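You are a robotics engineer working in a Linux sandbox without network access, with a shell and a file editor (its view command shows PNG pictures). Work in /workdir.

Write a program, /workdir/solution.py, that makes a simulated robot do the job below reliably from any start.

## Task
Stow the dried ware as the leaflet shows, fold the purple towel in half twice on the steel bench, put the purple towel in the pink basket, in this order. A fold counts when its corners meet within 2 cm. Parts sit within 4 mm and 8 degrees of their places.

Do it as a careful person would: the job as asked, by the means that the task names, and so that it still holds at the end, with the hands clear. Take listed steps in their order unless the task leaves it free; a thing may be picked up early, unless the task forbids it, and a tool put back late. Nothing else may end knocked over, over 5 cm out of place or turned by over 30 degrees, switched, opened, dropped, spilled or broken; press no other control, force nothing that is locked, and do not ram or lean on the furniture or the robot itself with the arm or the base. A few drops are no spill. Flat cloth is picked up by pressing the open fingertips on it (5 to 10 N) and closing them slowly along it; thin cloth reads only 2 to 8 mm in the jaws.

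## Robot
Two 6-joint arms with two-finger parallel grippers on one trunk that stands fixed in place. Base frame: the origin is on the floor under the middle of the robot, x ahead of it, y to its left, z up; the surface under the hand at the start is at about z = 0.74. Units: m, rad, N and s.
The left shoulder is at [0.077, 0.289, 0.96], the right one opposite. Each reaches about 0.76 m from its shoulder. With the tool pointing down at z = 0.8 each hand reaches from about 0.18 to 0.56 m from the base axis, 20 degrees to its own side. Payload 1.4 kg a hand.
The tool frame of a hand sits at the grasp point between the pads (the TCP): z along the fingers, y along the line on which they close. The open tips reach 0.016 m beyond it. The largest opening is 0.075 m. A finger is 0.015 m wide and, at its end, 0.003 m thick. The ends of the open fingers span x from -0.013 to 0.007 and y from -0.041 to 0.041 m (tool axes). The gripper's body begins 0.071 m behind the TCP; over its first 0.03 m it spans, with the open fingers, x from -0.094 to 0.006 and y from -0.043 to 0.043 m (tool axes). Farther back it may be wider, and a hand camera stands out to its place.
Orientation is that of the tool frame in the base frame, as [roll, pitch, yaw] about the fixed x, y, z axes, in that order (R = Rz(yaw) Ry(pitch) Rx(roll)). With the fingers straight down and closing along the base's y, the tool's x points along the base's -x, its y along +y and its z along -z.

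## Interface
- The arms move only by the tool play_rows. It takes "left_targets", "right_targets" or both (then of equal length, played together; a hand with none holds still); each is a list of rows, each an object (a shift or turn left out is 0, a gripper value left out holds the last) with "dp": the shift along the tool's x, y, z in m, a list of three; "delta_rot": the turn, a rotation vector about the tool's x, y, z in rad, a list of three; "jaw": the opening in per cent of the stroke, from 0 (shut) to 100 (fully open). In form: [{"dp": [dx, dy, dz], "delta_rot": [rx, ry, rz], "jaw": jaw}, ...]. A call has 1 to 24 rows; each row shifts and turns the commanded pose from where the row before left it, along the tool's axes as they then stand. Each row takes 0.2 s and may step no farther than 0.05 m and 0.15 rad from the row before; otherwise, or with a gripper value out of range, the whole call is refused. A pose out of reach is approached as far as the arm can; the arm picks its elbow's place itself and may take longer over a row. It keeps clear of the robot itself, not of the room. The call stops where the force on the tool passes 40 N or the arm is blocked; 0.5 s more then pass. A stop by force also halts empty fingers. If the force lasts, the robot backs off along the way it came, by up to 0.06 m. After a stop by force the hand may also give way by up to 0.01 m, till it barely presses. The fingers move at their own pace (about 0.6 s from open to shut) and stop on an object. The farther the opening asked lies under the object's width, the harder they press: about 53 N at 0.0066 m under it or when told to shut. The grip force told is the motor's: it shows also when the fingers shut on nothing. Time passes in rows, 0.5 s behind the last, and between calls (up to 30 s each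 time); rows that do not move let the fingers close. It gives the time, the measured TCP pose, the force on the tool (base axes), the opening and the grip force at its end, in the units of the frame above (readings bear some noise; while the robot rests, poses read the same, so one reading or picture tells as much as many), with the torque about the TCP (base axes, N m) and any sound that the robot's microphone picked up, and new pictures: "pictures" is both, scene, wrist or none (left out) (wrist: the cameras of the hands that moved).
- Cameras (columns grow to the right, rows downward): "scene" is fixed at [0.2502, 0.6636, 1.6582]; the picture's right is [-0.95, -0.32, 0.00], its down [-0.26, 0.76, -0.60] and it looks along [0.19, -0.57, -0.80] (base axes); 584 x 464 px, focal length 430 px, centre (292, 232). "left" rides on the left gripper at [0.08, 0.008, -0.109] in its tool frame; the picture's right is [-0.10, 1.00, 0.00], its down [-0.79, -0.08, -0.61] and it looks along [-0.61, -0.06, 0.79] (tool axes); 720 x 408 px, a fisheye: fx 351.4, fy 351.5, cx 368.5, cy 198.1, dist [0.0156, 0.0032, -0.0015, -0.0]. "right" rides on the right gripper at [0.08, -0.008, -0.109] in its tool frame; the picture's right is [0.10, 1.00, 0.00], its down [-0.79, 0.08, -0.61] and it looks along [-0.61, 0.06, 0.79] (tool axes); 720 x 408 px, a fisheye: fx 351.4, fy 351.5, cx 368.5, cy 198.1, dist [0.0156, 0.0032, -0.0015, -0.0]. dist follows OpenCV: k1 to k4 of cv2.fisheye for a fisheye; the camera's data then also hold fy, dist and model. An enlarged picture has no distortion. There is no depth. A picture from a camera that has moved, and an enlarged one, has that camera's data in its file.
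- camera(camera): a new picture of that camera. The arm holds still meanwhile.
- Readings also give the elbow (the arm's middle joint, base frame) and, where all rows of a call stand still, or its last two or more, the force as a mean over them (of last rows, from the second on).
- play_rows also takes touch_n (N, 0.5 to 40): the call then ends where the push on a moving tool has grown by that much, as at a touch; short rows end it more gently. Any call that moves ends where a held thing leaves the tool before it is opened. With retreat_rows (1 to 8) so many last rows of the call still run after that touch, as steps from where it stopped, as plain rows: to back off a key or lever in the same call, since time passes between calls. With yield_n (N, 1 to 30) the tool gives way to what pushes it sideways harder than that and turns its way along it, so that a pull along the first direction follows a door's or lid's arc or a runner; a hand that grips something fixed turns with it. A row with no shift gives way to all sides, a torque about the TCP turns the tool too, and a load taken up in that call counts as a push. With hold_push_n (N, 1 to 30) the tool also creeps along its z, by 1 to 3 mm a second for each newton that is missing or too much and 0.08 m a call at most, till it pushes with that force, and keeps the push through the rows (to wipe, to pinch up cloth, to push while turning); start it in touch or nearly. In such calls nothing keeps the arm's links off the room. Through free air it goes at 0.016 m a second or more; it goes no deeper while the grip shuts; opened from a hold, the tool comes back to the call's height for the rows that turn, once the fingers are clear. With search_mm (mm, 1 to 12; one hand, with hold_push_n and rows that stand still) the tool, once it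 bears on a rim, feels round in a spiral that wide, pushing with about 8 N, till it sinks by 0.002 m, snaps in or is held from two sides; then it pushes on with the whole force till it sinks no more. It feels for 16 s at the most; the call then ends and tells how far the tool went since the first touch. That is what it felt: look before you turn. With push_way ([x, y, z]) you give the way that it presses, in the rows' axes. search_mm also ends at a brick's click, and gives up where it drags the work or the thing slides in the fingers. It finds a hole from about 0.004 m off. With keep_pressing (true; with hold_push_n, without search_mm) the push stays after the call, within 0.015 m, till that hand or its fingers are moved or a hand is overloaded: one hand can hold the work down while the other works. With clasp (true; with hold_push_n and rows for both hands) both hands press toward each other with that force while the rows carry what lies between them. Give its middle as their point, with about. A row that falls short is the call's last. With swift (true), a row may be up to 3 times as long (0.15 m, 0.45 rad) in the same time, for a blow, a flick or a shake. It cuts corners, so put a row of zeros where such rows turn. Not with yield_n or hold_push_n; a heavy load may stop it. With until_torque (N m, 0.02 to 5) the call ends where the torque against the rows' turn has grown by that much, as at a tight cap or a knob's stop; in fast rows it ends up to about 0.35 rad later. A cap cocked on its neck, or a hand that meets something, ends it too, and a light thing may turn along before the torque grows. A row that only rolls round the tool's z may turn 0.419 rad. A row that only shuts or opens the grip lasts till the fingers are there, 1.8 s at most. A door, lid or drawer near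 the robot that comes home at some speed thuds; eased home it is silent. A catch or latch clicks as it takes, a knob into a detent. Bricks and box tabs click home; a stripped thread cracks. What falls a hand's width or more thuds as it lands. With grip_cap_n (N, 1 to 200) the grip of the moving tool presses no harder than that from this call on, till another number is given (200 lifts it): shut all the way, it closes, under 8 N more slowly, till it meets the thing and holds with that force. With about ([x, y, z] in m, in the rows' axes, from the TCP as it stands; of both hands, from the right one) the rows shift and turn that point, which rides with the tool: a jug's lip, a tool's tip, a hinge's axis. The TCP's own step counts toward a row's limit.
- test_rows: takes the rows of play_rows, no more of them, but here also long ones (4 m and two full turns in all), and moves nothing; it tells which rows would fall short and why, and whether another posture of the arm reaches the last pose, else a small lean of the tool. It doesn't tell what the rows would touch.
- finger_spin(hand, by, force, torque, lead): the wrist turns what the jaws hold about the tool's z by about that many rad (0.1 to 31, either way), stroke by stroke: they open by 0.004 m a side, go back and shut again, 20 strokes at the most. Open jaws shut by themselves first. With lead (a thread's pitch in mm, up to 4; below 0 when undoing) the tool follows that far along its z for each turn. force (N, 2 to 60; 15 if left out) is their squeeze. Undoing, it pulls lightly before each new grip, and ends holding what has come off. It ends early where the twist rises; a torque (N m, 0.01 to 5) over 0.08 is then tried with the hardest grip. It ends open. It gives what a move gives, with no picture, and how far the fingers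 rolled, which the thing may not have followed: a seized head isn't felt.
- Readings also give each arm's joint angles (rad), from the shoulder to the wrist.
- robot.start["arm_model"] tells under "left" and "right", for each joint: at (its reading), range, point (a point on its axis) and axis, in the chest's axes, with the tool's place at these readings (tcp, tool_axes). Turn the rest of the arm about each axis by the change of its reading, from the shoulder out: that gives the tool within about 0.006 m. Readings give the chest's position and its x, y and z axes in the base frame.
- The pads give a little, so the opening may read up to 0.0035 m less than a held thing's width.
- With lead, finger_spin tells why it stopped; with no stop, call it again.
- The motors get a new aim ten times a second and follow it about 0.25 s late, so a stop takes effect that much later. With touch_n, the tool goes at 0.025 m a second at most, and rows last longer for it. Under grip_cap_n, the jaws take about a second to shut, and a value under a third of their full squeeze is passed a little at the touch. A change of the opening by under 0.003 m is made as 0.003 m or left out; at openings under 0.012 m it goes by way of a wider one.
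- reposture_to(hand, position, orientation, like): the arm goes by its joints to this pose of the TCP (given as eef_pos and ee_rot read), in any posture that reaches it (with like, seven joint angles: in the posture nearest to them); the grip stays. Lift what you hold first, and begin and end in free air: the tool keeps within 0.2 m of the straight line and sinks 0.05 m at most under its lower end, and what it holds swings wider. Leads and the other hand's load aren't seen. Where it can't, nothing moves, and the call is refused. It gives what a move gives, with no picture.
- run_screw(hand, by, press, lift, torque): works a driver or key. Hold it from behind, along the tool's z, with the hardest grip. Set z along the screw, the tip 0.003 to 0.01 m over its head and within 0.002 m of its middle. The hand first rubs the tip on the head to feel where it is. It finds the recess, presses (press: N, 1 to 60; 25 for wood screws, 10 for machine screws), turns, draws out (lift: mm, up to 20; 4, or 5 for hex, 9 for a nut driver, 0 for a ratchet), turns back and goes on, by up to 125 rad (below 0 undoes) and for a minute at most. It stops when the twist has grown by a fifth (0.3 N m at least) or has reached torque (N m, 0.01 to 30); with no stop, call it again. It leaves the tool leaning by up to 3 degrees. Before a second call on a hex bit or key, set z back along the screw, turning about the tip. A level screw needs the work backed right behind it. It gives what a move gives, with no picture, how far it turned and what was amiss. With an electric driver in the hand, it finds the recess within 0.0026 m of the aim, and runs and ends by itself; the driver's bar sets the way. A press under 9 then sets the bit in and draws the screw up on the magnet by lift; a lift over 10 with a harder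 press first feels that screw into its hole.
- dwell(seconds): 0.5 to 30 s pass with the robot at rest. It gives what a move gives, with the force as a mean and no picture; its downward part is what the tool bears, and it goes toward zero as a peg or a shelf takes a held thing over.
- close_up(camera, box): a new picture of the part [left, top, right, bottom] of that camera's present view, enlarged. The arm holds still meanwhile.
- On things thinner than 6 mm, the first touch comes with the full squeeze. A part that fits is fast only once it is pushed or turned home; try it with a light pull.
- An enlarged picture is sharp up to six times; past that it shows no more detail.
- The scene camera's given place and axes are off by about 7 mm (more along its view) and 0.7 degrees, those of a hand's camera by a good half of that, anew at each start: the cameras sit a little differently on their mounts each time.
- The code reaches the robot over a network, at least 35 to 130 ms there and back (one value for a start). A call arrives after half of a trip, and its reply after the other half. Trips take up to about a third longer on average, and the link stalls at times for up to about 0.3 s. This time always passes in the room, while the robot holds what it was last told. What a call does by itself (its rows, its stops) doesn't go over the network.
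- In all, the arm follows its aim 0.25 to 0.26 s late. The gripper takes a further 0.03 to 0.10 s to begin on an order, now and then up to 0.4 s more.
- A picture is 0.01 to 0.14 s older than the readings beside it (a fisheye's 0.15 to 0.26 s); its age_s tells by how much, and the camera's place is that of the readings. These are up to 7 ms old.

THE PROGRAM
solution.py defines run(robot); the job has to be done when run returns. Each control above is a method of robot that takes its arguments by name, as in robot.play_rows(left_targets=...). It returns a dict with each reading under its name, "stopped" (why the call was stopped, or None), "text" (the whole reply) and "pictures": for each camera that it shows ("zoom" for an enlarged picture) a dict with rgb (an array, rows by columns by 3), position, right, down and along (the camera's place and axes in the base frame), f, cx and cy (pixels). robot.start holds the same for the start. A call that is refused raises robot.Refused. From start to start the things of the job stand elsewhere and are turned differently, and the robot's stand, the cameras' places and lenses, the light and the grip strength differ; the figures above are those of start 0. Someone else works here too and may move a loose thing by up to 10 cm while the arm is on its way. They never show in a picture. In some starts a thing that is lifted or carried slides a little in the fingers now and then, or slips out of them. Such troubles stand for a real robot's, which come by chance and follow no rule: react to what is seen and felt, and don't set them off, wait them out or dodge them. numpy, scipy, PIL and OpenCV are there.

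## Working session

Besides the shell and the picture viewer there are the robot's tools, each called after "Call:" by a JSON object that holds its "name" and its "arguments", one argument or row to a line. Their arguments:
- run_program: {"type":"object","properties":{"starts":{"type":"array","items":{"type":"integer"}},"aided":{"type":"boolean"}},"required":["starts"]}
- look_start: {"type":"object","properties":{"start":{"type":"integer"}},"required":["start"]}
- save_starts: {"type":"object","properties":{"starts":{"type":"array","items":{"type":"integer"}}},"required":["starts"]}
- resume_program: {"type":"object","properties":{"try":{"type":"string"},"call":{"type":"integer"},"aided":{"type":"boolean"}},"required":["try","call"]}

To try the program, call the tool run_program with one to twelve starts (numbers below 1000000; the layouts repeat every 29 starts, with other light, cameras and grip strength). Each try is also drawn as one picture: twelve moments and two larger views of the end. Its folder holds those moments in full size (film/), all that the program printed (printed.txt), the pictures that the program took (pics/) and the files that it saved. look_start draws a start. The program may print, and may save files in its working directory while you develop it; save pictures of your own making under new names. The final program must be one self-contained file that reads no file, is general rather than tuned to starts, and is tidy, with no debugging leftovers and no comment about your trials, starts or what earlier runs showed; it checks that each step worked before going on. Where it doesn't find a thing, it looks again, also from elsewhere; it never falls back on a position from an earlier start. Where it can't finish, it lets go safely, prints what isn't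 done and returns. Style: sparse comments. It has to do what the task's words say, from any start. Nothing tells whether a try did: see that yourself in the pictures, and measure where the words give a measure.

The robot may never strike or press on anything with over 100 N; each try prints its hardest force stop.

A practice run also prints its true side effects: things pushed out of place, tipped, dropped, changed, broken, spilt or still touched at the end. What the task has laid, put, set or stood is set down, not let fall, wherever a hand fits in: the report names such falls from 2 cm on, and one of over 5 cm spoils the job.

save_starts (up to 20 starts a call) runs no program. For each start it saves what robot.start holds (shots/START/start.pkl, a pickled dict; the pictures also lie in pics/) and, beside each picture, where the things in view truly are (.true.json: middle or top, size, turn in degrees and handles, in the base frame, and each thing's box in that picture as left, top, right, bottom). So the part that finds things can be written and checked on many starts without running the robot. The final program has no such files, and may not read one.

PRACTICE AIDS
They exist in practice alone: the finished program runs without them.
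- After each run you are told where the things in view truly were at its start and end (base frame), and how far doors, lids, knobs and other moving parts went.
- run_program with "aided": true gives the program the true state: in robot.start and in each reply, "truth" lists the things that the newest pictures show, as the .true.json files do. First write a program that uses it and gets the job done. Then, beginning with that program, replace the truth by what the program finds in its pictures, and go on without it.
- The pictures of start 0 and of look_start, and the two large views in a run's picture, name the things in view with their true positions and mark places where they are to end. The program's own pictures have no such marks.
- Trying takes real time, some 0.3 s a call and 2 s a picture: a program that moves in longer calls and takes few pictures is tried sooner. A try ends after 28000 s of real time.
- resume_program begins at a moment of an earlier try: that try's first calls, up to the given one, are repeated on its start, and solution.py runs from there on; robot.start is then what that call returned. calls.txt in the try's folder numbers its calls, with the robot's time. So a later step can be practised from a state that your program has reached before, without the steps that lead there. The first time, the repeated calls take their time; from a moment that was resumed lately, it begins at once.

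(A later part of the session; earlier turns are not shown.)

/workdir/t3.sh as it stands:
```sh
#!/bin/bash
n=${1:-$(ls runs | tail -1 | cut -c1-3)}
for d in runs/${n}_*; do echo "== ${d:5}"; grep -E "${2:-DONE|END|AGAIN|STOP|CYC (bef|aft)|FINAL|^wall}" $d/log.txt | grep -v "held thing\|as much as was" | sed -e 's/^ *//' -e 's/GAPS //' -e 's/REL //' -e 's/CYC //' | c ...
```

Call:
{"name": "run_program", "arguments": {
  "starts": [182,189,191,192,193,194,195,196,197,198,199,200],
  "aided": true
}}

```text
start 182: the program ran to its end; ended at 941 s after 601 calls; force stops 0; side effects: none; picture: runs/090_start182/film.png
truly, at the start (base frame, m): ware stand middle [0.595, -0.08, 0.881], turned -90.0 degrees; large nesting basin middle [0.422, -0.532, 0.773], turned -90.0 degrees; small nesting basin middle [0.265, -0.395, 0.77], turned -90.0 degrees; blue-rimmed rice bowl middle [0.35, 0.31, 0.771], turned -90.0 degrees; blue-rimmed rice bowl middle [0.239, 0.411, 0.771], turned -90.0 degrees; blue-rimmed rice bowl middle [0.239, 0.209, 0.771], turned -90.0 degrees; blue-rimmed rice bowl middle [0.461, 0.411, 0.771], turned -90.0 degrees; blue-rimmed rice bowl middle [0.461, 0.209, 0.771], turned -90.0 degrees; blue-rimmed rice bowl middle [0.24, -0.568, 0.771], turned -90.0 degrees; short ladle middle [0.579, -0.47, 0.753], turned -90.0 degrees; short ladle middle [0.635, -0.51, 0.753], turned 90.0 degrees; short ladle middle [0.691, -0.469, 0.753], turned -90.0 degrees; purple towel middle [0.312, -0.087, 0.755], its own corners [[0.365, -0.127, 0.741], [0.337, -0.032, 0.741], [0.228, 0.004, 0.742], [0.27, -0.244, 0.745]], 45% lying open; steel bench top [0.57, -0.28, 0.74], turned -90.0 degrees; ware basket top [0.621, 0.284, 0.744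], turned -90.0 degrees; blue draining tray middle [0.35, -0.47, 0.745], turned -90.0 degrees
truly, at the end (base frame, m): ware stand middle [0.595, -0.08, 0.881], turned -90.0 degrees; large nesting basin middle [0.594, 0.044, 0.777], turned 23.0 degrees; small nesting basin middle [0.594, 0.045, 0.778], turned 24.0 degrees; blue-rimmed rice bowl middle [0.593, 0.044, 0.792], turned 179.0 degrees; blue-rimmed rice bowl middle [0.593, 0.044, 0.82], turned 134.0 degrees; blue-rimmed rice bowl middle [0.593, 0.044, 0.811], turned 44.0 degrees; blue-rimmed rice bowl middle [0.593, 0.044, 0.801], turned -136.0 degrees; blue-rimmed rice bowl middle [0.593, 0.044, 0.782], turned -46.0 degrees; blue-rimmed rice bowl middle [0.593, 0.044, 0.83], turned 89.0 degrees; short ladle middle [0.636, -0.093, 0.895], turned 4.0 degrees; short ladle middle [0.635, -0.173, 0.895], turned 1.0 degrees; short ladle middle [0.635, -0.252, 0.895], turned 4.0 degrees; purple towel middle [0.631, 0.287, 0.754], its own corners [[0.559, 0.338, 0.748], [0.564, 0.342, 0.751], [0.568, 0.343, 0.754], [0.569, 0.334, 0.745]], 26% lying open; steel bench top [0.57, -0.28, 0.74], turned -90.0 degrees; ware basket top [0.621, 0.284, 0.744], turned -90.0 degrees; blue draining tray middle [0.351, 0.302, 0.745], turned -90.0 degrees
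Done: the ware is stowed, and the towel lies folded in the basket.

start 189: the program ran to its end; ended at 1020 s after 601 calls; force stops 0; side effects: none; picture: runs/090_start189/film.png
truly, at the start (base frame, m): ware stand middle [0.595, -0.081, 0.881], turned -90.0 degrees; large nesting basin middle [0.422, -0.532, 0.773], turned -90.0 degrees; small nesting basin middle [0.265, -0.395, 0.77], turned -90.0 degrees; blue-rimmed rice bowl middle [0.35, 0.31, 0.771], turned -90.0 degrees; blue-rimmed rice bowl middle [0.239, 0.411, 0.771], turned -90.0 degrees; blue-rimmed rice bowl middle [0.239, 0.209, 0.771], turned -90.0 degrees; blue-rimmed rice bowl middle [0.461, 0.411, 0.771], turned -90.0 degrees; blue-rimmed rice bowl middle [0.461, 0.209, 0.771], turned -90.0 degrees; blue-rimmed rice bowl middle [0.24, -0.568, 0.771], turned -90.0 degrees; short ladle middle [0.579, -0.47, 0.753], turned -90.0 degrees; short ladle middle [0.635, -0.51, 0.753], turned 90.0 degrees; short ladle middle [0.691, -0.47, 0.753], turned -90.0 degrees; purple towel middle [0.312, -0.088, 0.755], its own corners [[0.365, -0.128, 0.741], [0.337, -0.032, 0.741], [0.228, 0.004, 0.742], [0.27, -0.244, 0.745]], 45% lying open; steel bench top [0.57, -0.28, 0.74], turned -90.0 degrees; ware basket top [0.625, 0.272, 0.744], turned -89.0 degrees; blue draining tray middle [0.35, -0.47, 0.745], turned -90.0 degrees
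truly, at the end (base frame, m): ware stand middle [0.595, -0.08, 0.881], turned -90.0 degrees; large nesting basin middle [0.596, 0.044, 0.777], turned 26.0 degrees; small nesting basin middle [0.595, 0.043, 0.778], turned 26.0 degrees; blue-rimmed rice bowl middle [0.596, 0.045, 0.792], turned -180.0 degrees; blue-rimmed rice bowl middle [0.596, 0.045, 0.82], turned 135.0 degrees; blue-rimmed rice bowl middle [0.596, 0.045, 0.811], turned 45.0 degrees; blue-rimmed rice bowl middle [0.596, 0.045, 0.801], turned -135.0 degrees; blue-rimmed rice bowl middle [0.596, 0.044, 0.782], turned -45.0 degrees; blue-rimmed rice bowl middle [0.596, 0.045, 0.83], turned -45.0 degrees; short ladle middle [0.636, -0.093, 0.895], turned 0.0 degrees; short ladle middle [0.637, -0.172, 0.895], turned 4.0 degrees; short ladle middle [0.636, -0.253, 0.895], turned 5.0 degrees; purple towel middle [0.636, 0.277, 0.754], its own corners [[0.562, 0.333, 0.748], [0.575, 0.332, 0.751], [0.576, 0.331, 0.754], [0.573, 0.33, 0.745]], 25% lying open; steel bench top [0.57, -0.28, 0.74], turned -90.0 degrees; ware basket top [0.625, 0.272, 0.744], turned -89.0 degrees; blue draining tray middle [0.351, 0.306, 0.745], turned -90.0 degrees
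Done: the ware is stowed, and the towel lies folded in the basket.

start 191: the program ran to its end; ended at 972 s after 604 calls; force stops 0; side effects: none; picture: runs/090_start191/film.png
truly, at the start (base frame, m): ware stand middle [0.595, -0.08, 0.881], turned -90.0 degrees; large nesting basin middle [0.422, -0.532, 0.773], turned -90.0 degrees; small nesting basin middle [0.265, -0.395, 0.77], turned -90.0 degrees; blue-rimmed rice bowl middle [0.35, 0.31, 0.771], turned -90.0 degrees; blue-rimmed rice bowl middle [0.239, 0.411, 0.771], turned -90.0 degrees; blue-rimmed rice bowl middle [0.239, 0.209, 0.771], turned -90.0 degrees; blue-rimmed rice bowl middle [0.461, 0.411, 0.771], turned -90.0 degrees; blue-rimmed rice bowl middle [0.461, 0.209, 0.771], turned -90.0 degrees; blue-rimmed rice bowl middle [0.24, -0.568, 0.771], turned -90.0 degrees; short ladle middle [0.579, -0.47, 0.753], turned -90.0 degrees; short ladle middle [0.635, -0.51, 0.753], turned 90.0 degrees; short ladle middle [0.691, -0.469, 0.753], turned -90.0 degrees; purple towel middle [0.312, -0.087, 0.755], its own corners [[0.365, -0.127, 0.741], [0.337, -0.032, 0.741], [0.228, 0.004, 0.742], [0.27, -0.244, 0.745]], 45% lying open; steel bench top [0.57, -0.28, 0.74], turned -90.0 degrees; ware basket top [0.621, 0.284, 0.744], turned -90.0 degrees; blue draining tray middle [0.35, -0.47, 0.745], turned -90.0 degrees
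truly, at the end (base frame, m): ware stand middle [0.595, -0.08, 0.881], turned -90.0 degrees; large nesting basin middle [0.594, 0.043, 0.777], turned 1.0 degrees; small nesting basin middle [0.594, 0.045, 0.778], turned 46.0 degrees; blue-rimmed rice bowl middle [0.596, 0.046, 0.782], turned 179.0 degrees; blue-rimmed rice bowl middle [0.596, 0.046, 0.811], turned 135.0 degrees; blue-rimmed rice bowl middle [0.596, 0.046, 0.801], turned 23.0 degrees; blue-rimmed rice bowl middle [0.596, 0.046, 0.792], turned -135.0 degrees; blue-rimmed rice bowl middle [0.595, 0.045, 0.833], turned -36.0 degrees; blue-rimmed rice bowl middle [0.596, 0.046, 0.82], turned 113.0 degrees; short ladle middle [0.637, -0.092, 0.895], turned 3.0 degrees; short ladle middle [0.638, -0.173, 0.895], turned 4.0 degrees; short ladle middle [0.635, -0.253, 0.895], turned -4.0 degrees; purple towel middle [0.632, 0.289, 0.754], its own corners [[0.56, 0.34, 0.748], [0.561, 0.34, 0.751], [0.568, 0.344, 0.756], [0.564, 0.337, 0.745]], 24% lying open; steel bench top [0.57, -0.28, 0.74], turned -90.0 degrees; ware basket top [0.621, 0.284, 0.744], turned -90.0 degrees; blue draining tray middle [0.351, 0.305, 0.745], turned -90.0 degrees
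Done: the ware is stowed, and the towel lies folded in the basket.

start 192: the program ran to its end; ended at 885 s after 558 calls; force stops 0; side effects: none; picture: runs/090_start192/film.png
truly, at the start (base frame, m): ware stand middle [0.595, -0.18, 0.881], turned -90.0 degrees; large nesting basin middle [0.422, -0.632, 0.773], turned -90.0 degrees; small nesting basin middle [0.265, -0.495, 0.77], turned -90.0 degrees; blue-rimmed rice bowl middle [0.35, 0.21, 0.771], turned -90.0 degrees; blue-rimmed rice bowl middle [0.239, 0.311, 0.771], turned -90.0 degrees; blue-rimmed rice bowl middle [0.239, 0.109, 0.771], turned -90.0 degrees; blue-rimmed rice bowl middle [0.461, 0.311, 0.771], turned -90.0 degrees; blue-rimmed rice bowl middle [0.461, 0.109, 0.771], turned -90.0 degrees; blue-rimmed rice bowl middle [0.24, -0.668, 0.771], turned -90.0 degrees; short ladle middle [0.588, -0.565, 0.753], turned -87.0 degrees; short ladle middle [0.646, -0.603, 0.753], turned 93.0 degrees; short ladle middle [0.7, -0.56, 0.753], turned -87.0 degrees; purple towel middle [0.312, -0.187, 0.755], its own corners [[0.365, -0.227, 0.741], [0.337, -0.132, 0.741], [0.228, -0.096, 0.742], [0.27, -0.344, 0.745]], 45% lying open; steel bench top [0.57, -0.38, 0.74], turned -90.0 degrees; ware basket top [0.629, 0.174, 0.744], turned -92.0 degrees; blue draining tray middle [0.35, -0.57, 0.745], turned -90.0 degrees
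truly, at the end (base frame, m): ware stand middle [0.595, -0.18, 0.881], turned -90.0 degrees; large nesting basin middle [0.594, -0.056, 0.777], turned 2.0 degrees; small nesting basin middle [0.596, -0.058, 0.778], turned 24.0 degrees; blue-rimmed rice bowl middle [0.596, -0.055, 0.792], turned 157.0 degrees; blue-rimmed rice bowl middle [0.596, -0.055, 0.821], turned 112.0 degrees; blue-rimmed rice bowl middle [0.596, -0.055, 0.811], turned 45.0 degrees; blue-rimmed rice bowl middle [0.596, -0.055, 0.802], turned 180.0 degrees; blue-rimmed rice bowl middle [0.596, -0.055, 0.783], turned -113.0 degrees; blue-rimmed rice bowl middle [0.596, -0.055, 0.83], turned 44.0 degrees; short ladle middle [0.635, -0.193, 0.895], turned 2.0 degrees; short ladle middle [0.637, -0.273, 0.895], turned 1.0 degrees; short ladle middle [0.636, -0.353, 0.895], turned -1.0 degrees; purple towel middle [0.644, 0.18, 0.754], its own corners [[0.57, 0.234, 0.747], [0.574, 0.233, 0.751], [0.577, 0.238, 0.755], [0.584, 0.236, 0.745]], 25% lying open; steel bench top [0.57, -0.38, 0.74], turned -90.0 degrees; ware basket top [0.628, 0.174, 0.744], turned -92.0 degrees; blue draining tray middle [0.35, 0.208, 0.745], turned -90.0 degrees
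Done: the ware is stowed, and the towel lies folded in the basket.

start 193: the program ran to its end; ended at 940 s after 586 calls; force stops 0; side effects: none; picture: runs/090_start193/film.png
truly, at the start (base frame, m): ware stand middle [0.595, -0.08, 0.881], turned -90.0 degrees; large nesting basin middle [0.422, -0.532, 0.773], turned -90.0 degrees; small nesting basin middle [0.265, -0.395, 0.77], turned -90.0 degrees; blue-rimmed rice bowl middle [0.35, 0.31, 0.771], turned -90.0 degrees; blue-rimmed rice bowl middle [0.239, 0.411, 0.771], turned -90.0 degrees; blue-rimmed rice bowl middle [0.239, 0.209, 0.771], turned -90.0 degrees; blue-rimmed rice bowl middle [0.461, 0.411, 0.771], turned -90.0 degrees; blue-rimmed rice bowl middle [0.461, 0.209, 0.771], turned -90.0 degrees; blue-rimmed rice bowl middle [0.24, -0.568, 0.771], turned -90.0 degrees; short ladle middle [0.587, -0.472, 0.753], turned -92.0 degrees; short ladle middle [0.641, -0.514, 0.753], turned 88.0 degrees; short ladle middle [0.699, -0.476, 0.753], turned -92.0 degrees; purple towel middle [0.312, -0.087, 0.755], its own corners [[0.365, -0.127, 0.741], [0.337, -0.032, 0.741], [0.228, 0.004, 0.742], [0.27, -0.244, 0.745]], 45% lying open; steel bench top [0.57, -0.28, 0.74], turned -90.0 degrees; ware basket top [0.621, 0.284, 0.744], turned -90.0 degrees; blue draining tray middle [0.35, -0.47, 0.745], turned -90.0 degrees
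truly, at the end (base frame, m): ware stand middle [0.595, -0.08, 0.881], turned -90.0 degrees; large nesting basin middle [0.594, 0.044, 0.777], turned 24.0 degrees; small nesting basin middle [0.595, 0.044, 0.778], turned 47.0 degrees; blue-rimmed rice bowl middle [0.594, 0.045, 0.792], turned -179.0 degrees; blue-rimmed rice bowl middle [0.594, 0.045, 0.82], turned 135.0 degrees; blue-rimmed rice bowl middle [0.594, 0.045, 0.811], turned 22.0 degrees; blue-rimmed rice bowl middle [0.594, 0.045, 0.802], turned -135.0 degrees; blue-rimmed rice bowl middle [0.594, 0.045, 0.782], turned -44.0 degrees; blue-rimmed rice bowl middle [0.594, 0.045, 0.83], turned 90.0 degrees; short ladle middle [0.637, -0.093, 0.895], turned -3.0 degrees; short ladle middle [0.635, -0.172, 0.895], turned 0.0 degrees; short ladle middle [0.636, -0.253, 0.895], turned 1.0 degrees; purple towel middle [0.629, 0.291, 0.754], its own corners [[0.556, 0.339, 0.747], [0.564, 0.342, 0.751], [0.566, 0.343, 0.753], [0.567, 0.339, 0.745]], 26% lying open; steel bench top [0.57, -0.28, 0.74], turned -90.0 degrees; ware basket top [0.621, 0.284, 0.744], turned -90.0 degrees; blue draining tray middle [0.35, 0.307, 0.745], turned -90.0 degrees
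Done: the ware is stowed, and the towel lies folded in the basket.

start 194: the program ran to its end; ended at 939 s after 585 calls; force stops 0; side effects: none; picture: runs/090_start194/film.png
truly, at the start (base frame, m): ware stand middle [0.595, -0.181, 0.881], turned -90.0 degrees; large nesting basin middle [0.422, -0.632, 0.773], turned -90.0 degrees; small nesting basin middle [0.265, -0.495, 0.77], turned -90.0 degrees; blue-rimmed rice bowl middle [0.35, 0.21, 0.771], turned -90.0 degrees; blue-rimmed rice bowl middle [0.239, 0.311, 0.771], turned -90.0 degrees; blue-rimmed rice bowl middle [0.239, 0.109, 0.771], turned -90.0 degrees; blue-rimmed rice bowl middle [0.461, 0.311, 0.771], turned -90.0 degrees; blue-rimmed rice bowl middle [0.461, 0.109, 0.771], turned -90.0 degrees; blue-rimmed rice bowl middle [0.24, -0.668, 0.771], turned -90.0 degrees; short ladle middle [0.579, -0.57, 0.753], turned -90.0 degrees; short ladle middle [0.635, -0.61, 0.753], turned 90.0 degrees; short ladle middle [0.691, -0.57, 0.753], turned -90.0 degrees; purple towel middle [0.312, -0.188, 0.755], its own corners [[0.365, -0.228, 0.741], [0.337, -0.132, 0.741], [0.228, -0.096, 0.742], [0.27, -0.344, 0.745]], 45% lying open; steel bench top [0.57, -0.38, 0.74], turned -90.0 degrees; ware basket top [0.621, 0.184, 0.744], turned -90.0 degrees; blue draining tray middle [0.35, 0.21, 0.745], turned -90.0 degrees
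truly, at the end (base frame, m): ware stand middle [0.595, -0.18, 0.881], turned -90.0 degrees; large nesting basin middle [0.594, -0.056, 0.777], turned 0.0 degrees; small nesting basin middle [0.594, -0.055, 0.778], turned 23.0 degrees; blue-rimmed rice bowl middle [0.597, -0.056, 0.792], turned 154.0 degrees; blue-rimmed rice bowl middle [0.596, -0.056, 0.821], turned 89.0 degrees; blue-rimmed rice bowl middle [0.597, -0.056, 0.812], turned 44.0 degrees; blue-rimmed rice bowl middle [0.597, -0.056, 0.802], turned -158.0 degrees; blue-rimmed rice bowl middle [0.597, -0.056, 0.782], turned -116.0 degrees; blue-rimmed rice bowl middle [0.596, -0.056, 0.831], turned 66.0 degrees; short ladle middle [0.635, -0.193, 0.895], turned 1.0 degrees; short ladle middle [0.637, -0.273, 0.895], turned 3.0 degrees; short ladle middle [0.636, -0.353, 0.895], turned 3.0 degrees; purple towel middle [0.628, 0.188, 0.754], its own corners [[0.558, 0.24, 0.747], [0.56, 0.24, 0.75], [0.565, 0.241, 0.754], [0.567, 0.241, 0.745]], 24% lying open; steel bench top [0.57, -0.38, 0.74], turned -90.0 degrees; ware basket top [0.621, 0.184, 0.744], turned -90.0 degrees; blue draining tray middle [0.35, 0.207, 0.745], turned -90.0 degrees
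Done: the ware is stowed, and the towel lies folded in the basket.

start 195: the program ran to its end; ended at 957 s after 582 calls; force stops 0; side effects: none; picture: runs/090_start195/film.png
truly, at the start (base frame, m): ware stand middle [0.645, -0.131, 0.881], turned -90.0 degrees; large nesting basin middle [0.472, -0.582, 0.773], turned -90.0 degrees; small nesting basin middle [0.315, -0.445, 0.77], turned -90.0 degrees; blue-rimmed rice bowl middle [0.4, 0.26, 0.771], turned -90.0 degrees; blue-rimmed rice bowl middle [0.289, 0.361, 0.771], turned -90.0 degrees; blue-rimmed rice bowl middle [0.289, 0.159, 0.771], turned -90.0 degrees; blue-rimmed rice bowl middle [0.511, 0.361, 0.771], turned -90.0 degrees; blue-rimmed rice bowl middle [0.511, 0.159, 0.771], turned -90.0 degrees; blue-rimmed rice bowl middle [0.29, -0.618, 0.771], turned -90.0 degrees; short ladle middle [0.629, -0.52, 0.753], turned -90.0 degrees; short ladle middle [0.685, -0.56, 0.753], turned 90.0 degrees; short ladle middle [0.741, -0.52, 0.753], turned -90.0 degrees; purple towel middle [0.362, -0.138, 0.755], its own corners [[0.415, -0.178, 0.741], [0.387, -0.082, 0.741], [0.278, -0.046, 0.742], [0.32, -0.294, 0.745]], 45% lying open; steel bench top [0.62, -0.33, 0.74], turned -90.0 degrees; ware basket top [0.671, 0.234, 0.744], turned -90.0 degrees; liner pad middle [0.566, 0.588, 0.994], turned -90.0 degrees
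truly, at the end (base frame, m): ware stand middle [0.645, -0.131, 0.881], turned -90.0 degrees; large nesting basin middle [0.644, -0.006, 0.777], turned 1.0 degrees; small nesting basin middle [0.644, -0.006, 0.778], turned 24.0 degrees; blue-rimmed rice bowl middle [0.645, -0.005, 0.792], turned -114.0 degrees; blue-rimmed rice bowl middle [0.645, -0.005, 0.82], turned 134.0 degrees; blue-rimmed rice bowl middle [0.644, -0.005, 0.811], turned 44.0 degrees; blue-rimmed rice bowl middle [0.645, -0.005, 0.801], turned -159.0 degrees; blue-rimmed rice bowl middle [0.645, -0.005, 0.782], turned -114.0 degrees; blue-rimmed rice bowl middle [0.645, -0.005, 0.83], turned 66.0 degrees; short ladle middle [0.686, -0.143, 0.895], turned 7.0 degrees; short ladle middle [0.685, -0.223, 0.895], turned 1.0 degrees; short ladle middle [0.685, -0.303, 0.895], turned -5.0 degrees; purple towel middle [0.681, 0.229, 0.754], its own corners [[0.616, 0.294, 0.749], [0.609, 0.284, 0.75], [0.619, 0.294, 0.755], [0.611, 0.289, 0.745]], 25% lying open; steel bench top [0.62, -0.33, 0.74], turned -90.0 degrees; ware basket top [0.671, 0.234, 0.744], turned -90.0 degrees; blue draining tray middle [0.4, 0.254, 0.745], turned -90.0 degrees
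Done: the ware is stowed, and the towel lies folded in the basket.

start 196: the program ran to its end; ended at 916 s after 570 calls; force stops 0; side effects: none; picture: runs/090_start196/film.png
truly, at the start (base frame, m): ware stand middle [0.595, -0.181, 0.881], turned -90.0 degrees; large nesting basin middle [0.422, -0.632, 0.773], turned -90.0 degrees; small nesting basin middle [0.265, -0.495, 0.77], turned -90.0 degrees; blue-rimmed rice bowl middle [0.35, 0.21, 0.771], turned -90.0 degrees; blue-rimmed rice bowl middle [0.239, 0.311, 0.771], turned -90.0 degrees; blue-rimmed rice bowl middle [0.239, 0.109, 0.771], turned -90.0 degrees; blue-rimmed rice bowl middle [0.461, 0.311, 0.771], turned -90.0 degrees; blue-rimmed rice bowl middle [0.461, 0.109, 0.771], turned -90.0 degrees; blue-rimmed rice bowl middle [0.24, -0.668, 0.771], turned -90.0 degrees; short ladle middle [0.579, -0.57, 0.753], turned -90.0 degrees; short ladle middle [0.635, -0.61, 0.753], turned 90.0 degrees; short ladle middle [0.691, -0.57, 0.753], turned -90.0 degrees; purple towel middle [0.312, -0.188, 0.755], its own corners [[0.365, -0.228, 0.741], [0.337, -0.132, 0.741], [0.228, -0.096, 0.742], [0.27, -0.344, 0.745]], 45% lying open; steel bench top [0.57, -0.38, 0.74], turned -90.0 degrees; ware basket top [0.621, 0.184, 0.744], turned -90.0 degrees; blue draining tray middle [0.35, 0.21, 0.745], turned -90.0 degrees
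truly, at the end (base frame, m): ware stand middle [0.595, -0.18, 0.881], turned -90.0 degrees; large nesting basin middle [0.594, -0.056, 0.777], turned 2.0 degrees; small nesting basin middle [0.594, -0.057, 0.778], turned 25.0 degrees; blue-rimmed rice bowl middle [0.595, -0.056, 0.793], turned 156.0 degrees; blue-rimmed rice bowl middle [0.595, -0.056, 0.822], turned 90.0 degrees; blue-rimmed rice bowl middle [0.595, -0.056, 0.812], turned 22.0 degrees; blue-rimmed rice bowl middle [0.595, -0.056, 0.803], turned -159.0 degrees; blue-rimmed rice bowl middle [0.595, -0.057, 0.782], turned -110.0 degrees; blue-rimmed rice bowl middle [0.595, -0.056, 0.831], turned 67.0 degrees; short ladle middle [0.638, -0.193, 0.895], turned 2.0 degrees; short ladle middle [0.637, -0.272, 0.895], turned 3.0 degrees; short ladle middle [0.638, -0.353, 0.895], turned 2.0 degrees; purple towel middle [0.632, 0.19, 0.755], its own corners [[0.556, 0.24, 0.747], [0.566, 0.242, 0.752], [0.566, 0.242, 0.755], [0.568, 0.242, 0.745]], 24% lying open; steel bench top [0.57, -0.38, 0.74], turned -90.0 degrees; ware basket top [0.62, 0.184, 0.744], turned -90.0 degrees; blue draining tray middle [0.35, 0.21, 0.745], turned -90.0 degrees
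Done: the ware is stowed, and the towel lies folded in the basket.

start 197: the program ran to its end; ended at 942 s after 597 calls; force stops 0; side effects: none; picture: runs/090_start197/film.png
truly, at the start (base frame, m): ware stand middle [0.595, -0.13, 0.881], turned -90.0 degrees; large nesting basin middle [0.422, -0.582, 0.773], turned -90.0 degrees; small nesting basin middle [0.265, -0.445, 0.77], turned -90.0 degrees; blue-rimmed rice bowl middle [0.35, 0.26, 0.771], turned -90.0 degrees; blue-rimmed rice bowl middle [0.239, 0.361, 0.771], turned -90.0 degrees; blue-rimmed rice bowl middle [0.239, 0.159, 0.771], turned -90.0 degrees; blue-rimmed rice bowl middle [0.461, 0.361, 0.771], turned -90.0 degrees; blue-rimmed rice bowl middle [0.461, 0.159, 0.771], turned -90.0 degrees; blue-rimmed rice bowl middle [0.24, -0.618, 0.771], turned -90.0 degrees; short ladle middle [0.593, -0.509, 0.753], turned -91.0 degrees; short ladle middle [0.649, -0.551, 0.753], turned 89.0 degrees; short ladle middle [0.705, -0.511, 0.753], turned -91.0 degrees; purple towel middle [0.312, -0.137, 0.755], its own corners [[0.365, -0.177, 0.741], [0.337, -0.082, 0.741], [0.228, -0.046, 0.742], [0.27, -0.294, 0.745]], 45% lying open; steel bench top [0.57, -0.33, 0.74], turned -90.0 degrees; ware basket top [0.621, 0.234, 0.744], turned -90.0 degrees; blue draining tray middle [0.35, -0.52, 0.745], turned -90.0 degrees
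truly, at the end (base frame, m): ware stand middle [0.595, -0.13, 0.881], turned -90.0 degrees; large nesting basin middle [0.595, -0.006, 0.777], turned 27.0 degrees; small nesting basin middle [0.595, -0.007, 0.778], turned 29.0 degrees; blue-rimmed rice bowl middle [0.595, -0.005, 0.792], turned 160.0 degrees; blue-rimmed rice bowl middle [0.595, -0.005, 0.821], turned 112.0 degrees; blue-rimmed rice bowl middle [0.596, -0.005, 0.812], turned 45.0 degrees; blue-rimmed rice bowl middle [0.596, -0.005, 0.802], turned -157.0 degrees; blue-rimmed rice bowl middle [0.595, -0.005, 0.783], turned -20.0 degrees; blue-rimmed rice bowl middle [0.596, -0.005, 0.831], turned 90.0 degrees; short ladle middle [0.636, -0.143, 0.895], turned 3.0 degrees; short ladle middle [0.635, -0.223, 0.895], turned 2.0 degrees; short ladle middle [0.637, -0.303, 0.895], turned 3.0 degrees; purple towel middle [0.635, 0.24, 0.756], its own corners [[0.564, 0.292, 0.748], [0.566, 0.293, 0.751], [0.57, 0.296, 0.753], [0.568, 0.29, 0.745]], 24% lying open; steel bench top [0.57, -0.33, 0.74], turned -90.0 degrees; ware basket top [0.621, 0.234, 0.744], turned -90.0 degrees; blue draining tray middle [0.35, 0.255, 0.745], turned -90.0 degrees
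Done: the ware is stowed, and the towel lies folded in the basket.

start 198: the program ran to its end; ended at 953 s after 600 calls; force stops 0; side effects: none; picture: runs/090_start198/film.png
truly, at the start (base frame, m): ware stand middle [0.645, -0.081, 0.881], turned -90.0 degrees; large nesting basin middle [0.472, -0.532, 0.773], turned -90.0 degrees; small nesting basin middle [0.315, -0.395, 0.77], turned -90.0 degrees; blue-rimmed rice bowl middle [0.4, 0.31, 0.771], turned -90.0 degrees; blue-rimmed rice bowl middle [0.289, 0.411, 0.771], turned -90.0 degrees; blue-rimmed rice bowl middle [0.289, 0.209, 0.771], turned -90.0 degrees; blue-rimmed rice bowl middle [0.511, 0.411, 0.771], turned -90.0 degrees; blue-rimmed rice bowl middle [0.511, 0.209, 0.771], turned -90.0 degrees; blue-rimmed rice bowl middle [0.29, -0.568, 0.771], turned -90.0 degrees; short ladle middle [0.639, -0.465, 0.753], turned -91.0 degrees; short ladle middle [0.694, -0.507, 0.753], turned 89.0 degrees; short ladle middle [0.751, -0.467, 0.753], turned -91.0 degrees; purple towel middle [0.362, -0.088, 0.755], its own corners [[0.415, -0.128, 0.741], [0.387, -0.032, 0.741], [0.278, 0.004, 0.742], [0.32, -0.244, 0.745]], 45% lying open; steel bench top [0.62, -0.28, 0.74], turned -90.0 degrees; ware basket top [0.678, 0.276, 0.744], turned -89.0 degrees; blue draining tray middle [0.4, -0.47, 0.745], turned -90.0 degrees
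truly, at the end (base frame, m): ware stand middle [0.645, -0.081, 0.881], turned -90.0 degrees; large nesting basin middle [0.644, 0.044, 0.777], turned 25.0 degrees; small nesting basin middle [0.645, 0.044, 0.778], turned 46.0 degrees; blue-rimmed rice bowl middle [0.646, 0.045, 0.792], turned -115.0 degrees; blue-rimmed rice bowl middle [0.646, 0.045, 0.82], turned 155.0 degrees; blue-rimmed rice bowl middle [0.646, 0.045, 0.811], turned 19.0 degrees; blue-rimmed rice bowl middle [0.646, 0.045, 0.801], turned -160.0 degrees; blue-rimmed rice bowl middle [0.646, 0.045, 0.782], turned -116.0 degrees; blue-rimmed rice bowl middle [0.646, 0.045, 0.83], turned 64.0 degrees; short ladle middle [0.684, -0.093, 0.895], turned 4.0 degrees; short ladle middle [0.687, -0.173, 0.895], turned 2.0 degrees; short ladle middle [0.688, -0.253, 0.895], turned 2.0 degrees; purple towel middle [0.689, 0.278, 0.753], its own corners [[0.617, 0.334, 0.747], [0.625, 0.333, 0.75], [0.625, 0.331, 0.754], [0.63, 0.333, 0.745]], 26% lying open; steel bench top [0.62, -0.28, 0.74], turned -90.0 degrees; ware basket top [0.678, 0.276, 0.744], turned -89.0 degrees; blue draining tray middle [0.401, 0.303, 0.745], turned -90.0 degrees
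Done: the ware is stowed, and the towel lies folded in the basket.

start 199: the program ran to its end; ended at 953 s after 595 calls; force stops 0; side effects: none; picture: runs/090_start199/film.png
truly, at the start (base frame, m): ware stand middle [0.645, -0.13, 0.881], turned -90.0 degrees; large nesting basin middle [0.472, -0.582, 0.773], turned -90.0 degrees; small nesting basin middle [0.315, -0.445, 0.77], turned -90.0 degrees; blue-rimmed rice bowl middle [0.4, 0.26, 0.771], turned -90.0 degrees; blue-rimmed rice bowl middle [0.289, 0.361, 0.771], turned -90.0 degrees; blue-rimmed rice bowl middle [0.289, 0.159, 0.771], turned -90.0 degrees; blue-rimmed rice bowl middle [0.511, 0.361, 0.771], turned -90.0 degrees; blue-rimmed rice bowl middle [0.511, 0.159, 0.771], turned -90.0 degrees; blue-rimmed rice bowl middle [0.29, -0.618, 0.771], turned -90.0 degrees; short ladle middle [0.629, -0.519, 0.753], turned -90.0 degrees; short ladle middle [0.685, -0.56, 0.753], turned 90.0 degrees; short ladle middle [0.741, -0.519, 0.753], turned -90.0 degrees; purple towel middle [0.362, -0.137, 0.755], its own corners [[0.415, -0.177, 0.741], [0.387, -0.081, 0.741], [0.278, -0.046, 0.742], [0.32, -0.294, 0.745]], 45% lying open; steel bench top [0.62, -0.33, 0.74], turned -90.0 degrees; ware basket top [0.671, 0.234, 0.744], turned -90.0 degrees; blue draining tray middle [0.4, 0.26, 0.745], turned -90.0 degrees
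truly, at the end (base frame, m): ware stand middle [0.645, -0.13, 0.881], turned -90.0 degrees; large nesting basin middle [0.645, -0.005, 0.777], turned 23.0 degrees; small nesting basin middle [0.645, -0.006, 0.778], turned 24.0 degrees; blue-rimmed rice bowl middle [0.647, -0.004, 0.793], turned -155.0 degrees; blue-rimmed rice bowl middle [0.647, -0.004, 0.823], turned 155.0 degrees; blue-rimmed rice bowl middle [0.647, -0.004, 0.812], turned -20.0 degrees; blue-rimmed rice bowl middle [0.647, -0.004, 0.802], turned -155.0 degrees; blue-rimmed rice bowl middle [0.647, -0.004, 0.782], turned -152.0 degrees; blue-rimmed rice bowl middle [0.647, -0.004, 0.833], turned -25.0 degrees; short ladle middle [0.686, -0.143, 0.895], turned -1.0 degrees; short ladle middle [0.685, -0.223, 0.895], turned 0.0 degrees; short ladle middle [0.683, -0.303, 0.896], turned -1.0 degrees; purple towel middle [0.685, 0.238, 0.754], its own corners [[0.614, 0.29, 0.748], [0.62, 0.287, 0.751], [0.623, 0.291, 0.753], [0.619, 0.292, 0.745]], 25% lying open; steel bench top [0.62, -0.33, 0.74], turned -90.0 degrees; ware basket top [0.671, 0.234, 0.744], turned -90.0 degrees; blue draining tray middle [0.4, 0.255, 0.745], turned -90.0 degrees
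Done: the ware is stowed, and the towel lies folded in the basket.

start 200: the program ran to its end; ended at 1095 s after 646 calls; force stops 0; side effects: none; picture: runs/090_start200/film.png
truly, at the start (base frame, m): ware stand middle [0.645, -0.131, 0.881], turned -90.0 degrees; large nesting basin middle [0.472, -0.582, 0.773], turned -90.0 degrees; small nesting basin middle [0.315, -0.445, 0.77], turned -90.0 degrees; blue-rimmed rice bowl middle [0.4, 0.26, 0.771], turned -90.0 degrees; blue-rimmed rice bowl middle [0.289, 0.361, 0.771], turned -90.0 degrees; blue-rimmed rice bowl middle [0.289, 0.159, 0.771], turned -90.0 degrees; blue-rimmed rice bowl middle [0.511, 0.361, 0.771], turned -90.0 degrees; blue-rimmed rice bowl middle [0.511, 0.159, 0.771], turned -90.0 degrees; blue-rimmed rice bowl middle [0.29, -0.618, 0.771], turned -90.0 degrees; short ladle middle [0.629, -0.52, 0.753], turned -90.0 degrees; short ladle middle [0.685, -0.56, 0.753], turned 90.0 degrees; short ladle middle [0.741, -0.52, 0.753], turned -90.0 degrees; purple towel middle [0.362, -0.138, 0.755], its own corners [[0.415, -0.178, 0.741], [0.387, -0.082, 0.741], [0.278, -0.046, 0.742], [0.32, -0.294, 0.745]], 45% lying open; steel bench top [0.62, -0.33, 0.74], turned -90.0 degrees; ware basket top [0.671, 0.234, 0.744], turned -90.0 degrees; blue draining tray middle [0.4, -0.52, 0.745], turned -90.0 degrees
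truly, at the end (base frame, m): ware stand middle [0.645, -0.131, 0.881], turned -90.0 degrees; large nesting basin middle [0.645, -0.005, 0.777], turned 22.0 degrees; small nesting basin middle [0.645, -0.006, 0.778], turned 24.0 degrees; blue-rimmed rice bowl middle [0.645, -0.005, 0.792], turned 179.0 degrees; blue-rimmed rice bowl middle [0.645, -0.005, 0.82], turned 134.0 degrees; blue-rimmed rice bowl middle [0.645, -0.005, 0.811], turned 44.0 degrees; blue-rimmed rice bowl middle [0.645, -0.005, 0.801], turned -159.0 degrees; blue-rimmed rice bowl middle [0.645, -0.005, 0.782], turned -114.0 degrees; blue-rimmed rice bowl middle [0.645, -0.005, 0.83], turned -23.0 degrees; short ladle middle [0.686, -0.143, 0.895], turned -2.0 degrees; short ladle middle [0.687, -0.224, 0.895], turned 0.0 degrees; short ladle middle [0.684, -0.303, 0.895], turned 2.0 degrees; purple towel middle [0.686, 0.241, 0.758], its own corners [[0.609, 0.286, 0.747], [0.614, 0.288, 0.751], [0.615, 0.289, 0.757], [0.622, 0.289, 0.745]], 22% lying open; steel bench top [0.62, -0.33, 0.74], turned -90.0 degrees; ware basket top [0.67, 0.235, 0.744], turned -90.0 degrees; blue draining tray middle [0.399, 0.255, 0.745], turned -90.0 degrees
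Done: the ware is stowed, and the towel lies folded in the basket.
```

```bash
cd /workdir && ls && ./t3.sh 090 | tail -60
```

```text
__pycache__
basin_cases.pkl
basin_views.pkl
cal1.py
cal2.py
cal3.py
cal4.py
cals.pkl
crop.py
e.py
e1.py
e10.py
e11.py
e12.py
e13.py
e2.py
e3.py
e4.py
e5.py
e5lib.py
e6.py
e6_R2.py
e7.py
e8.py
e9.py
ed.py
fin.py
final_083.py
final_089.py
kin.py
l2.sh
l3.sh
l4.sh
lad.py
ladle.npy
ladle_views.pkl
last.sh
lv.py
m6.sh
mk.sh
mkroom.py
mont.py
off.py
old_f_ladles_085.py
old_f_ladles_087.py
old_g_towel.py
old_g_towel_066.py
old_g_towel_068.py
old_g_towel_074.py
old_g_towel_082.py
old_g_towel_087.py
old_g_towel_R1.py
old_g_towel_arch.py
old_g_towel_arch2.py
old_g_towel_hook.py
oor.pkl
pics
runs
score.py
shots
solution.py
src
src_088
start0
strip.py
t1.py
t10.py
t11.py
t11b.py
t12.py
t13.py
t14.py
t15.py
t16.py
t17.py
t18.py
t19.py
t2.py
t2.sh
t20.py
t21.py
t22.py
t23.py
t24.py
t25.py
t26.py
t27.py
t28.py
t29.py
t3.py
t3.sh
t30.py
t31.py
t32.py
t33.py
t34.py
t35.py
t36.py
t37.py
t38.py
t39.py
t4.py
t40.py
t41.py
t42.py
t43.py
t44.py
t45.py
t46.py
t47.py
t48.py
t49.py
t5.py
t50.py
t51.py
t52.py
t53.py
t54.py
t55.py
t56.py
t57.py
t58.py
t59.py
t6.py
t60.py
t61.py
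t62.py
t63.py
t64.py
t65.py
t66.py
t67.py
t68.py
t69.py
t7.py
t70.py
t71.py
t72.py
t73.py
t74.py
t75.py
t76.py
t77.py
t78.py
t79.py
t8.py
t80.py
t81.py
t82.py
t83.py
t84.py
t85.py
t86.py
t87.py
t88.py
t89.py
t9.py
t90.py
t91.py
t92.py
t93.py
t94.py
t95.py
t96.py
tl.sh
tune.py
v
v009_0.pkl
v009_1.pkl
v009_21.pkl
v009_3.pkl
var
== 090_start195
DONE1 L(-1 0 8|0,1) S(-1 0 12|0,2) B(0 1 16|0,-2) B(0 1 26|0,-2) B(0 1 35|0,-2) B(-1 1 45|0,-1) B(0 1 53|0,-1) B(0 1 63|0,-2) 415.0 wall 592
DONE2 (41 -137 155|7,73) (40 -217 155|1,73) (40 -297 155|-5,73) 747.0 wall 1054
before B(-12 7 3) C(-1 -4 10) D(-3 0 -6) top 37 MAX 17
after  B(-11 7 1) C(0 -3 7) D(-5 5 -4) top 33 MAX 16
FINAL B(-11 7 1) C(-0 -3 7) D(-5 5 -4) top 33 MAX 16 [0.1453 0.1401] [0.0736 0.08  ]
FINAL B(-10 7 1) C(0 -3 6) D(-5 5 -4) top 33 MAX 15 [0.151  0.1397] [0.0778 0.079 ]
DONE3 (41 -137 155|7,73) (40 -217 155|1,73) (40 -297 155|-5,73) 954.3 wall 1536
wall 1538 cpu 116
== 090_start196
DONE1 L(-1 -1 8|0,2) S(-1 -2 12|0,2) B(-1 -2 17|0,2) B(0 -2 27|0,-2) B(0 -2 37|0,-0) B(0 -2 46|0,-0) B(0 -2 55|0,0) B(0 -2 64|0,-0) 409.1 wall 577
DONE2 (43 -138 155|2,73) (42 -217 155|3,73) (43 -298 155|2,73) 706.6 wall 999
before B(-4 -3 4) C(-7 -4 12) D(-1 -12 -5) top 33 MAX 20
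after  B(3 -10 4) C(3 -10 8) D(3 -11 -4) top 36 MAX 13
FINAL B(3 -10 4) C(3 -10 8) D(3 -11 -4) top 36 MAX 13 [0.1453 0.137 ] [0.077  0.0734]
FINAL B(2 -10 5) C(2 -10 8) D(2 -12 -2) top 35 MAX 13 [0.1467 0.137 ] [0.0772 0.0727]
DONE3 (43 -138 155|2,73) (42 -217 155|3,73) (43 -298 155|2,73) 913.4 wall 1476
wall 1479 cpu 93
== 090_start197
DONE1 L(0 -1 8|0,4) S(0 -3 12|0,6) B(0 0 17|0,2) B(0 0 26|0,2) B(0 0 36|0,0) B(1 0 46|0,-1) B(0 0 54|0,-0) B(1 0 64|0,-1) 394.6 wall 543
DONE2 (41 -138 155|3,73) (40 -218 155|2,73) (42 -298 155|3,73) 716.2 wall 1002
before B(-4 1 5) C(-3 -3 12) D(0 -2 -6) top 36 MAX 18
after  B(1 -1 4) C(4 -5 7) D(-1 -3 -3) top 35 MAX 11
FINAL B(1 -1 4) C(4 -5 7) D(-1 -3 -3) top 35 MAX 11 [0.1448 0.1349] [0.0831 0.0678]
FINAL B(1 -2 3) C(4 -6 5) D(-2 -4 -3) top 35 MAX 10 [0.1465 0.1352] [0.0837 0.0682]
DONE3 (41 -138 155|3,73) (40 -218 155|2,73) (42 -298 155|3,73) 939.0 wall 1516
wall 1517 cpu 112
== 090_start198
DONE1 L(-1 -1 8|0,2) S(0 0 12|0,1) B(1 0 16|0,-4) B(1 0 26|0,-2) B(1 0 36|0,-2) B(1 0 45|0,-4) B(1 0 54|0,-2) B(1 0 63|0,-2) 381.1 wall 566
DONE2 (39 -137 155|4,73) (42 -217 155|2,73) (43 -297 155|2,73) 715.6 wall 1087
AGAIN too much cloth is in the fingers
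before B(-3 -6 2) C(-5 -9 7) D(-1 -13 -7) top 35 MAX 15
after  B(-1 -8 4) C(-4 -8 9) D(-1 -13 -2) top 29 MAX 13
FINAL B(-1 -8 4) C(-4 -8 9) D(-1 -13 -2) top 29 MAX 13 [0.1663 0.1365] [0.0859 0.0739]
FINAL B(-1 -8 3) C(-3 -8 7) D(-1 -13 -2) top 28 MAX 13 [0.1629 0.1379] [0.0846 0.0739]
DONE3 (39 -137 155|4,73) (42 -217 155|2,73) (43 -297 155|2,73) 950.0 wall 1660
wall 1662 cpu 123
== 090_start199
STOP play_rows stopped in row 6 (right hand): the arm was blocked (forearm on something outside); the commanded pose is now the measured one
AGAIN stopped in row 6 (right hand): the arm was blocked (forearm on something outside); the commanded pose is now the measured one
DONE1 L(0 0 8|0,0) S(0 -1 12|0,2) B(2 1 16|0,6) B(2 1 27|0,2) B(2 1 36|0,2) B(2 1 46|0,2) B(2 1 56|0,-2) B(2 1 66|0,-2) 444.3 wall 650
DONE2 (41 -138 155|-1,73) (40 -218 155|0,73) (38 -298 156|-1,73) 738.3 wall 1086
before B(-7 -3 3) C(-4 -6 10) D(0 -6 -4) top 36 MAX 15
after  B(-3 -6 3) C(0 -9 5) D(2 -5 -3) top 32 MAX 10
FINAL B(-3 -6 3) C(0 -9 5) D(2 -5 -3) top 32 MAX 10 [0.1551 0.136 ] [0.0798 0.0717]
FINAL B(-3 -6 3) C(1 -9 5) D(2 -5 -3) top 32 MAX 10 [0.1553 0.1378] [0.0787 0.072 ]
DONE3 (41 -138 155|-1,73) (40 -218 155|0,73) (38 -298 156|-1,73) 950.6 wall 1626
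wall 1629 cpu 96
== 090_start200
DONE1 L(0 1 8|0,-0) S(0 0 12|0,2) B(0 1 16|0,-2) B(0 1 26|0,-1) B(0 1 35|0,-2) B(0 1 45|0,-1) B(0 1 53|0,-1) B(0 1 63|0,-0) 452.9 wall 658
DONE2 (41 -137 155|-2,73) (42 -218 155|0,73) (39 -297 155|2,73) 784.9 wall 1135
AGAIN too much cloth is in the fingers
AGAIN too much cloth is in the fingers
before B(-3 -2 3) C(-5 -3 12) D(4 -15 -5) top 39 MAX 23
after  B(1 -4 4) C(3 -6 11) D(3 -13 -2) top 38 MAX 15
FINAL B(1 -4 4) C(3 -6 11) D(3 -13 -2) top 38 MAX 15 [0.124  0.1202] [0.0869 0.062 ]
FINAL B(2 -5 4) C(3 -6 10) D(3 -13 -2) top 38 MAX 14 [0.1399 0.1351] [0.0829 0.0685]
DONE3 (41 -137 155|-2,73) (42 -218 155|0,73) (39 -297 155|2,73) 1092.0 wall 1799
wall 1802 cpu 106
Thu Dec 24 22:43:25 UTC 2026
```

```bash
cd /workdir && ./t3.sh 090 | head -64 | grep -E "==|STOP|AGAIN|DONE1"; ls runs | tail -15; sed -n 1,60p runs/090_start199/printed.txt | cut -c1-220
```

```text
== 090_start182
STOP play_rows stopped in row 13 (right hand): the arm was blocked (forearm on something outside); the commanded pose is now the measured one
AGAIN stopped in row 13 (right hand): the arm was blocked (forearm on something outside); the commanded pose is now the measured one
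DONE1 L(-1 -1 8|0,0) S(-1 0 12|0,2) B(-2 -1 16|0,-1) B(-2 -1 26|0,-1) B(-2 -1 35|0,-1) B(-2 -1 45|0,-1) B(-2 -1 53|0,-1) B(-2 -1 63|0,-1) 406.9 wall 578
== 090_start189
STOP play_rows stopped in row 3 (right hand): the arm was blocked (forearm on something outside); the commanded pose is now the measured one
AGAIN stopped in row 3 (right hand): the arm was blocked (forearm on something outside); the commanded pose is now the measured one
STOP play_rows stopped in row 14 (right hand): the arm was blocked (forearm on something outside); the commanded pose is now the measured one
AGAIN stopped in row 14 (right hand): the arm was blocked (forearm on something outside); the commanded pose is now the measured one
DONE1 L(1 -1 8|0,4) S(0 -2 12|0,4) B(1 -1 16|0,0) B(1 -1 26|0,0) B(1 -1 35|0,0) B(1 -1 45|0,0) B(1 -1 53|0,0) B(1 -1 63|0,0) 422.4 wall 582
AGAIN too much cloth is in the fingers
AGAIN too much cloth is in the fingers
== 090_start191
DONE1 L(-1 -2 8|0,1) S(-1 0 12|0,1) B(0 1 17|0,-1) B(0 1 26|0,0) B(0 1 36|0,0) B(0 1 45|0,0) B(0 1 53|0,0) B(0 0 66|1,9) 400.6 wall 570
== 090_start192
DONE1 L(-1 0 8|0,2) S(1 -3 12|0,2) B(1 0 17|0,-0) B(1 0 26|0,-0) B(1 0 36|0,0) B(1 0 45|0,0) B(1 0 54|0,-0) B(1 0 63|0,-1) 360.0 wall 517
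AGAIN too much cloth is in the fingers
== 090_start193
DONE1 L(-1 -1 8|0,2) S(0 -1 12|0,2) B(-1 0 17|0,2) B(-1 0 26|0,1) B(-1 0 36|0,0) B(-1 0 45|0,-0) B(-1 0 54|0,0) B(-1 0 63|0,0) 416.4 wall 595
== 090_start194
DONE1 L(-1 -1 8|0,0) S(-2 0 12|0,0) B(1 -1 16|0,-4) B(1 -1 26|0,-2) B(1 -1 36|0,-0) B(1 -1 46|0,0) B(1 -1 54|0,0) B(1 -1 64|0,-0) 369.4 wall 526
== 090_start195
089_start188
089_start189
089_start190
090_start182
090_start189
090_start191
090_start192
090_start193
090_start194
090_start195
090_start196
090_start197
090_start198
090_start199
090_start200
Done: the ware is stowed, and the towel lies folded in the basket.
```

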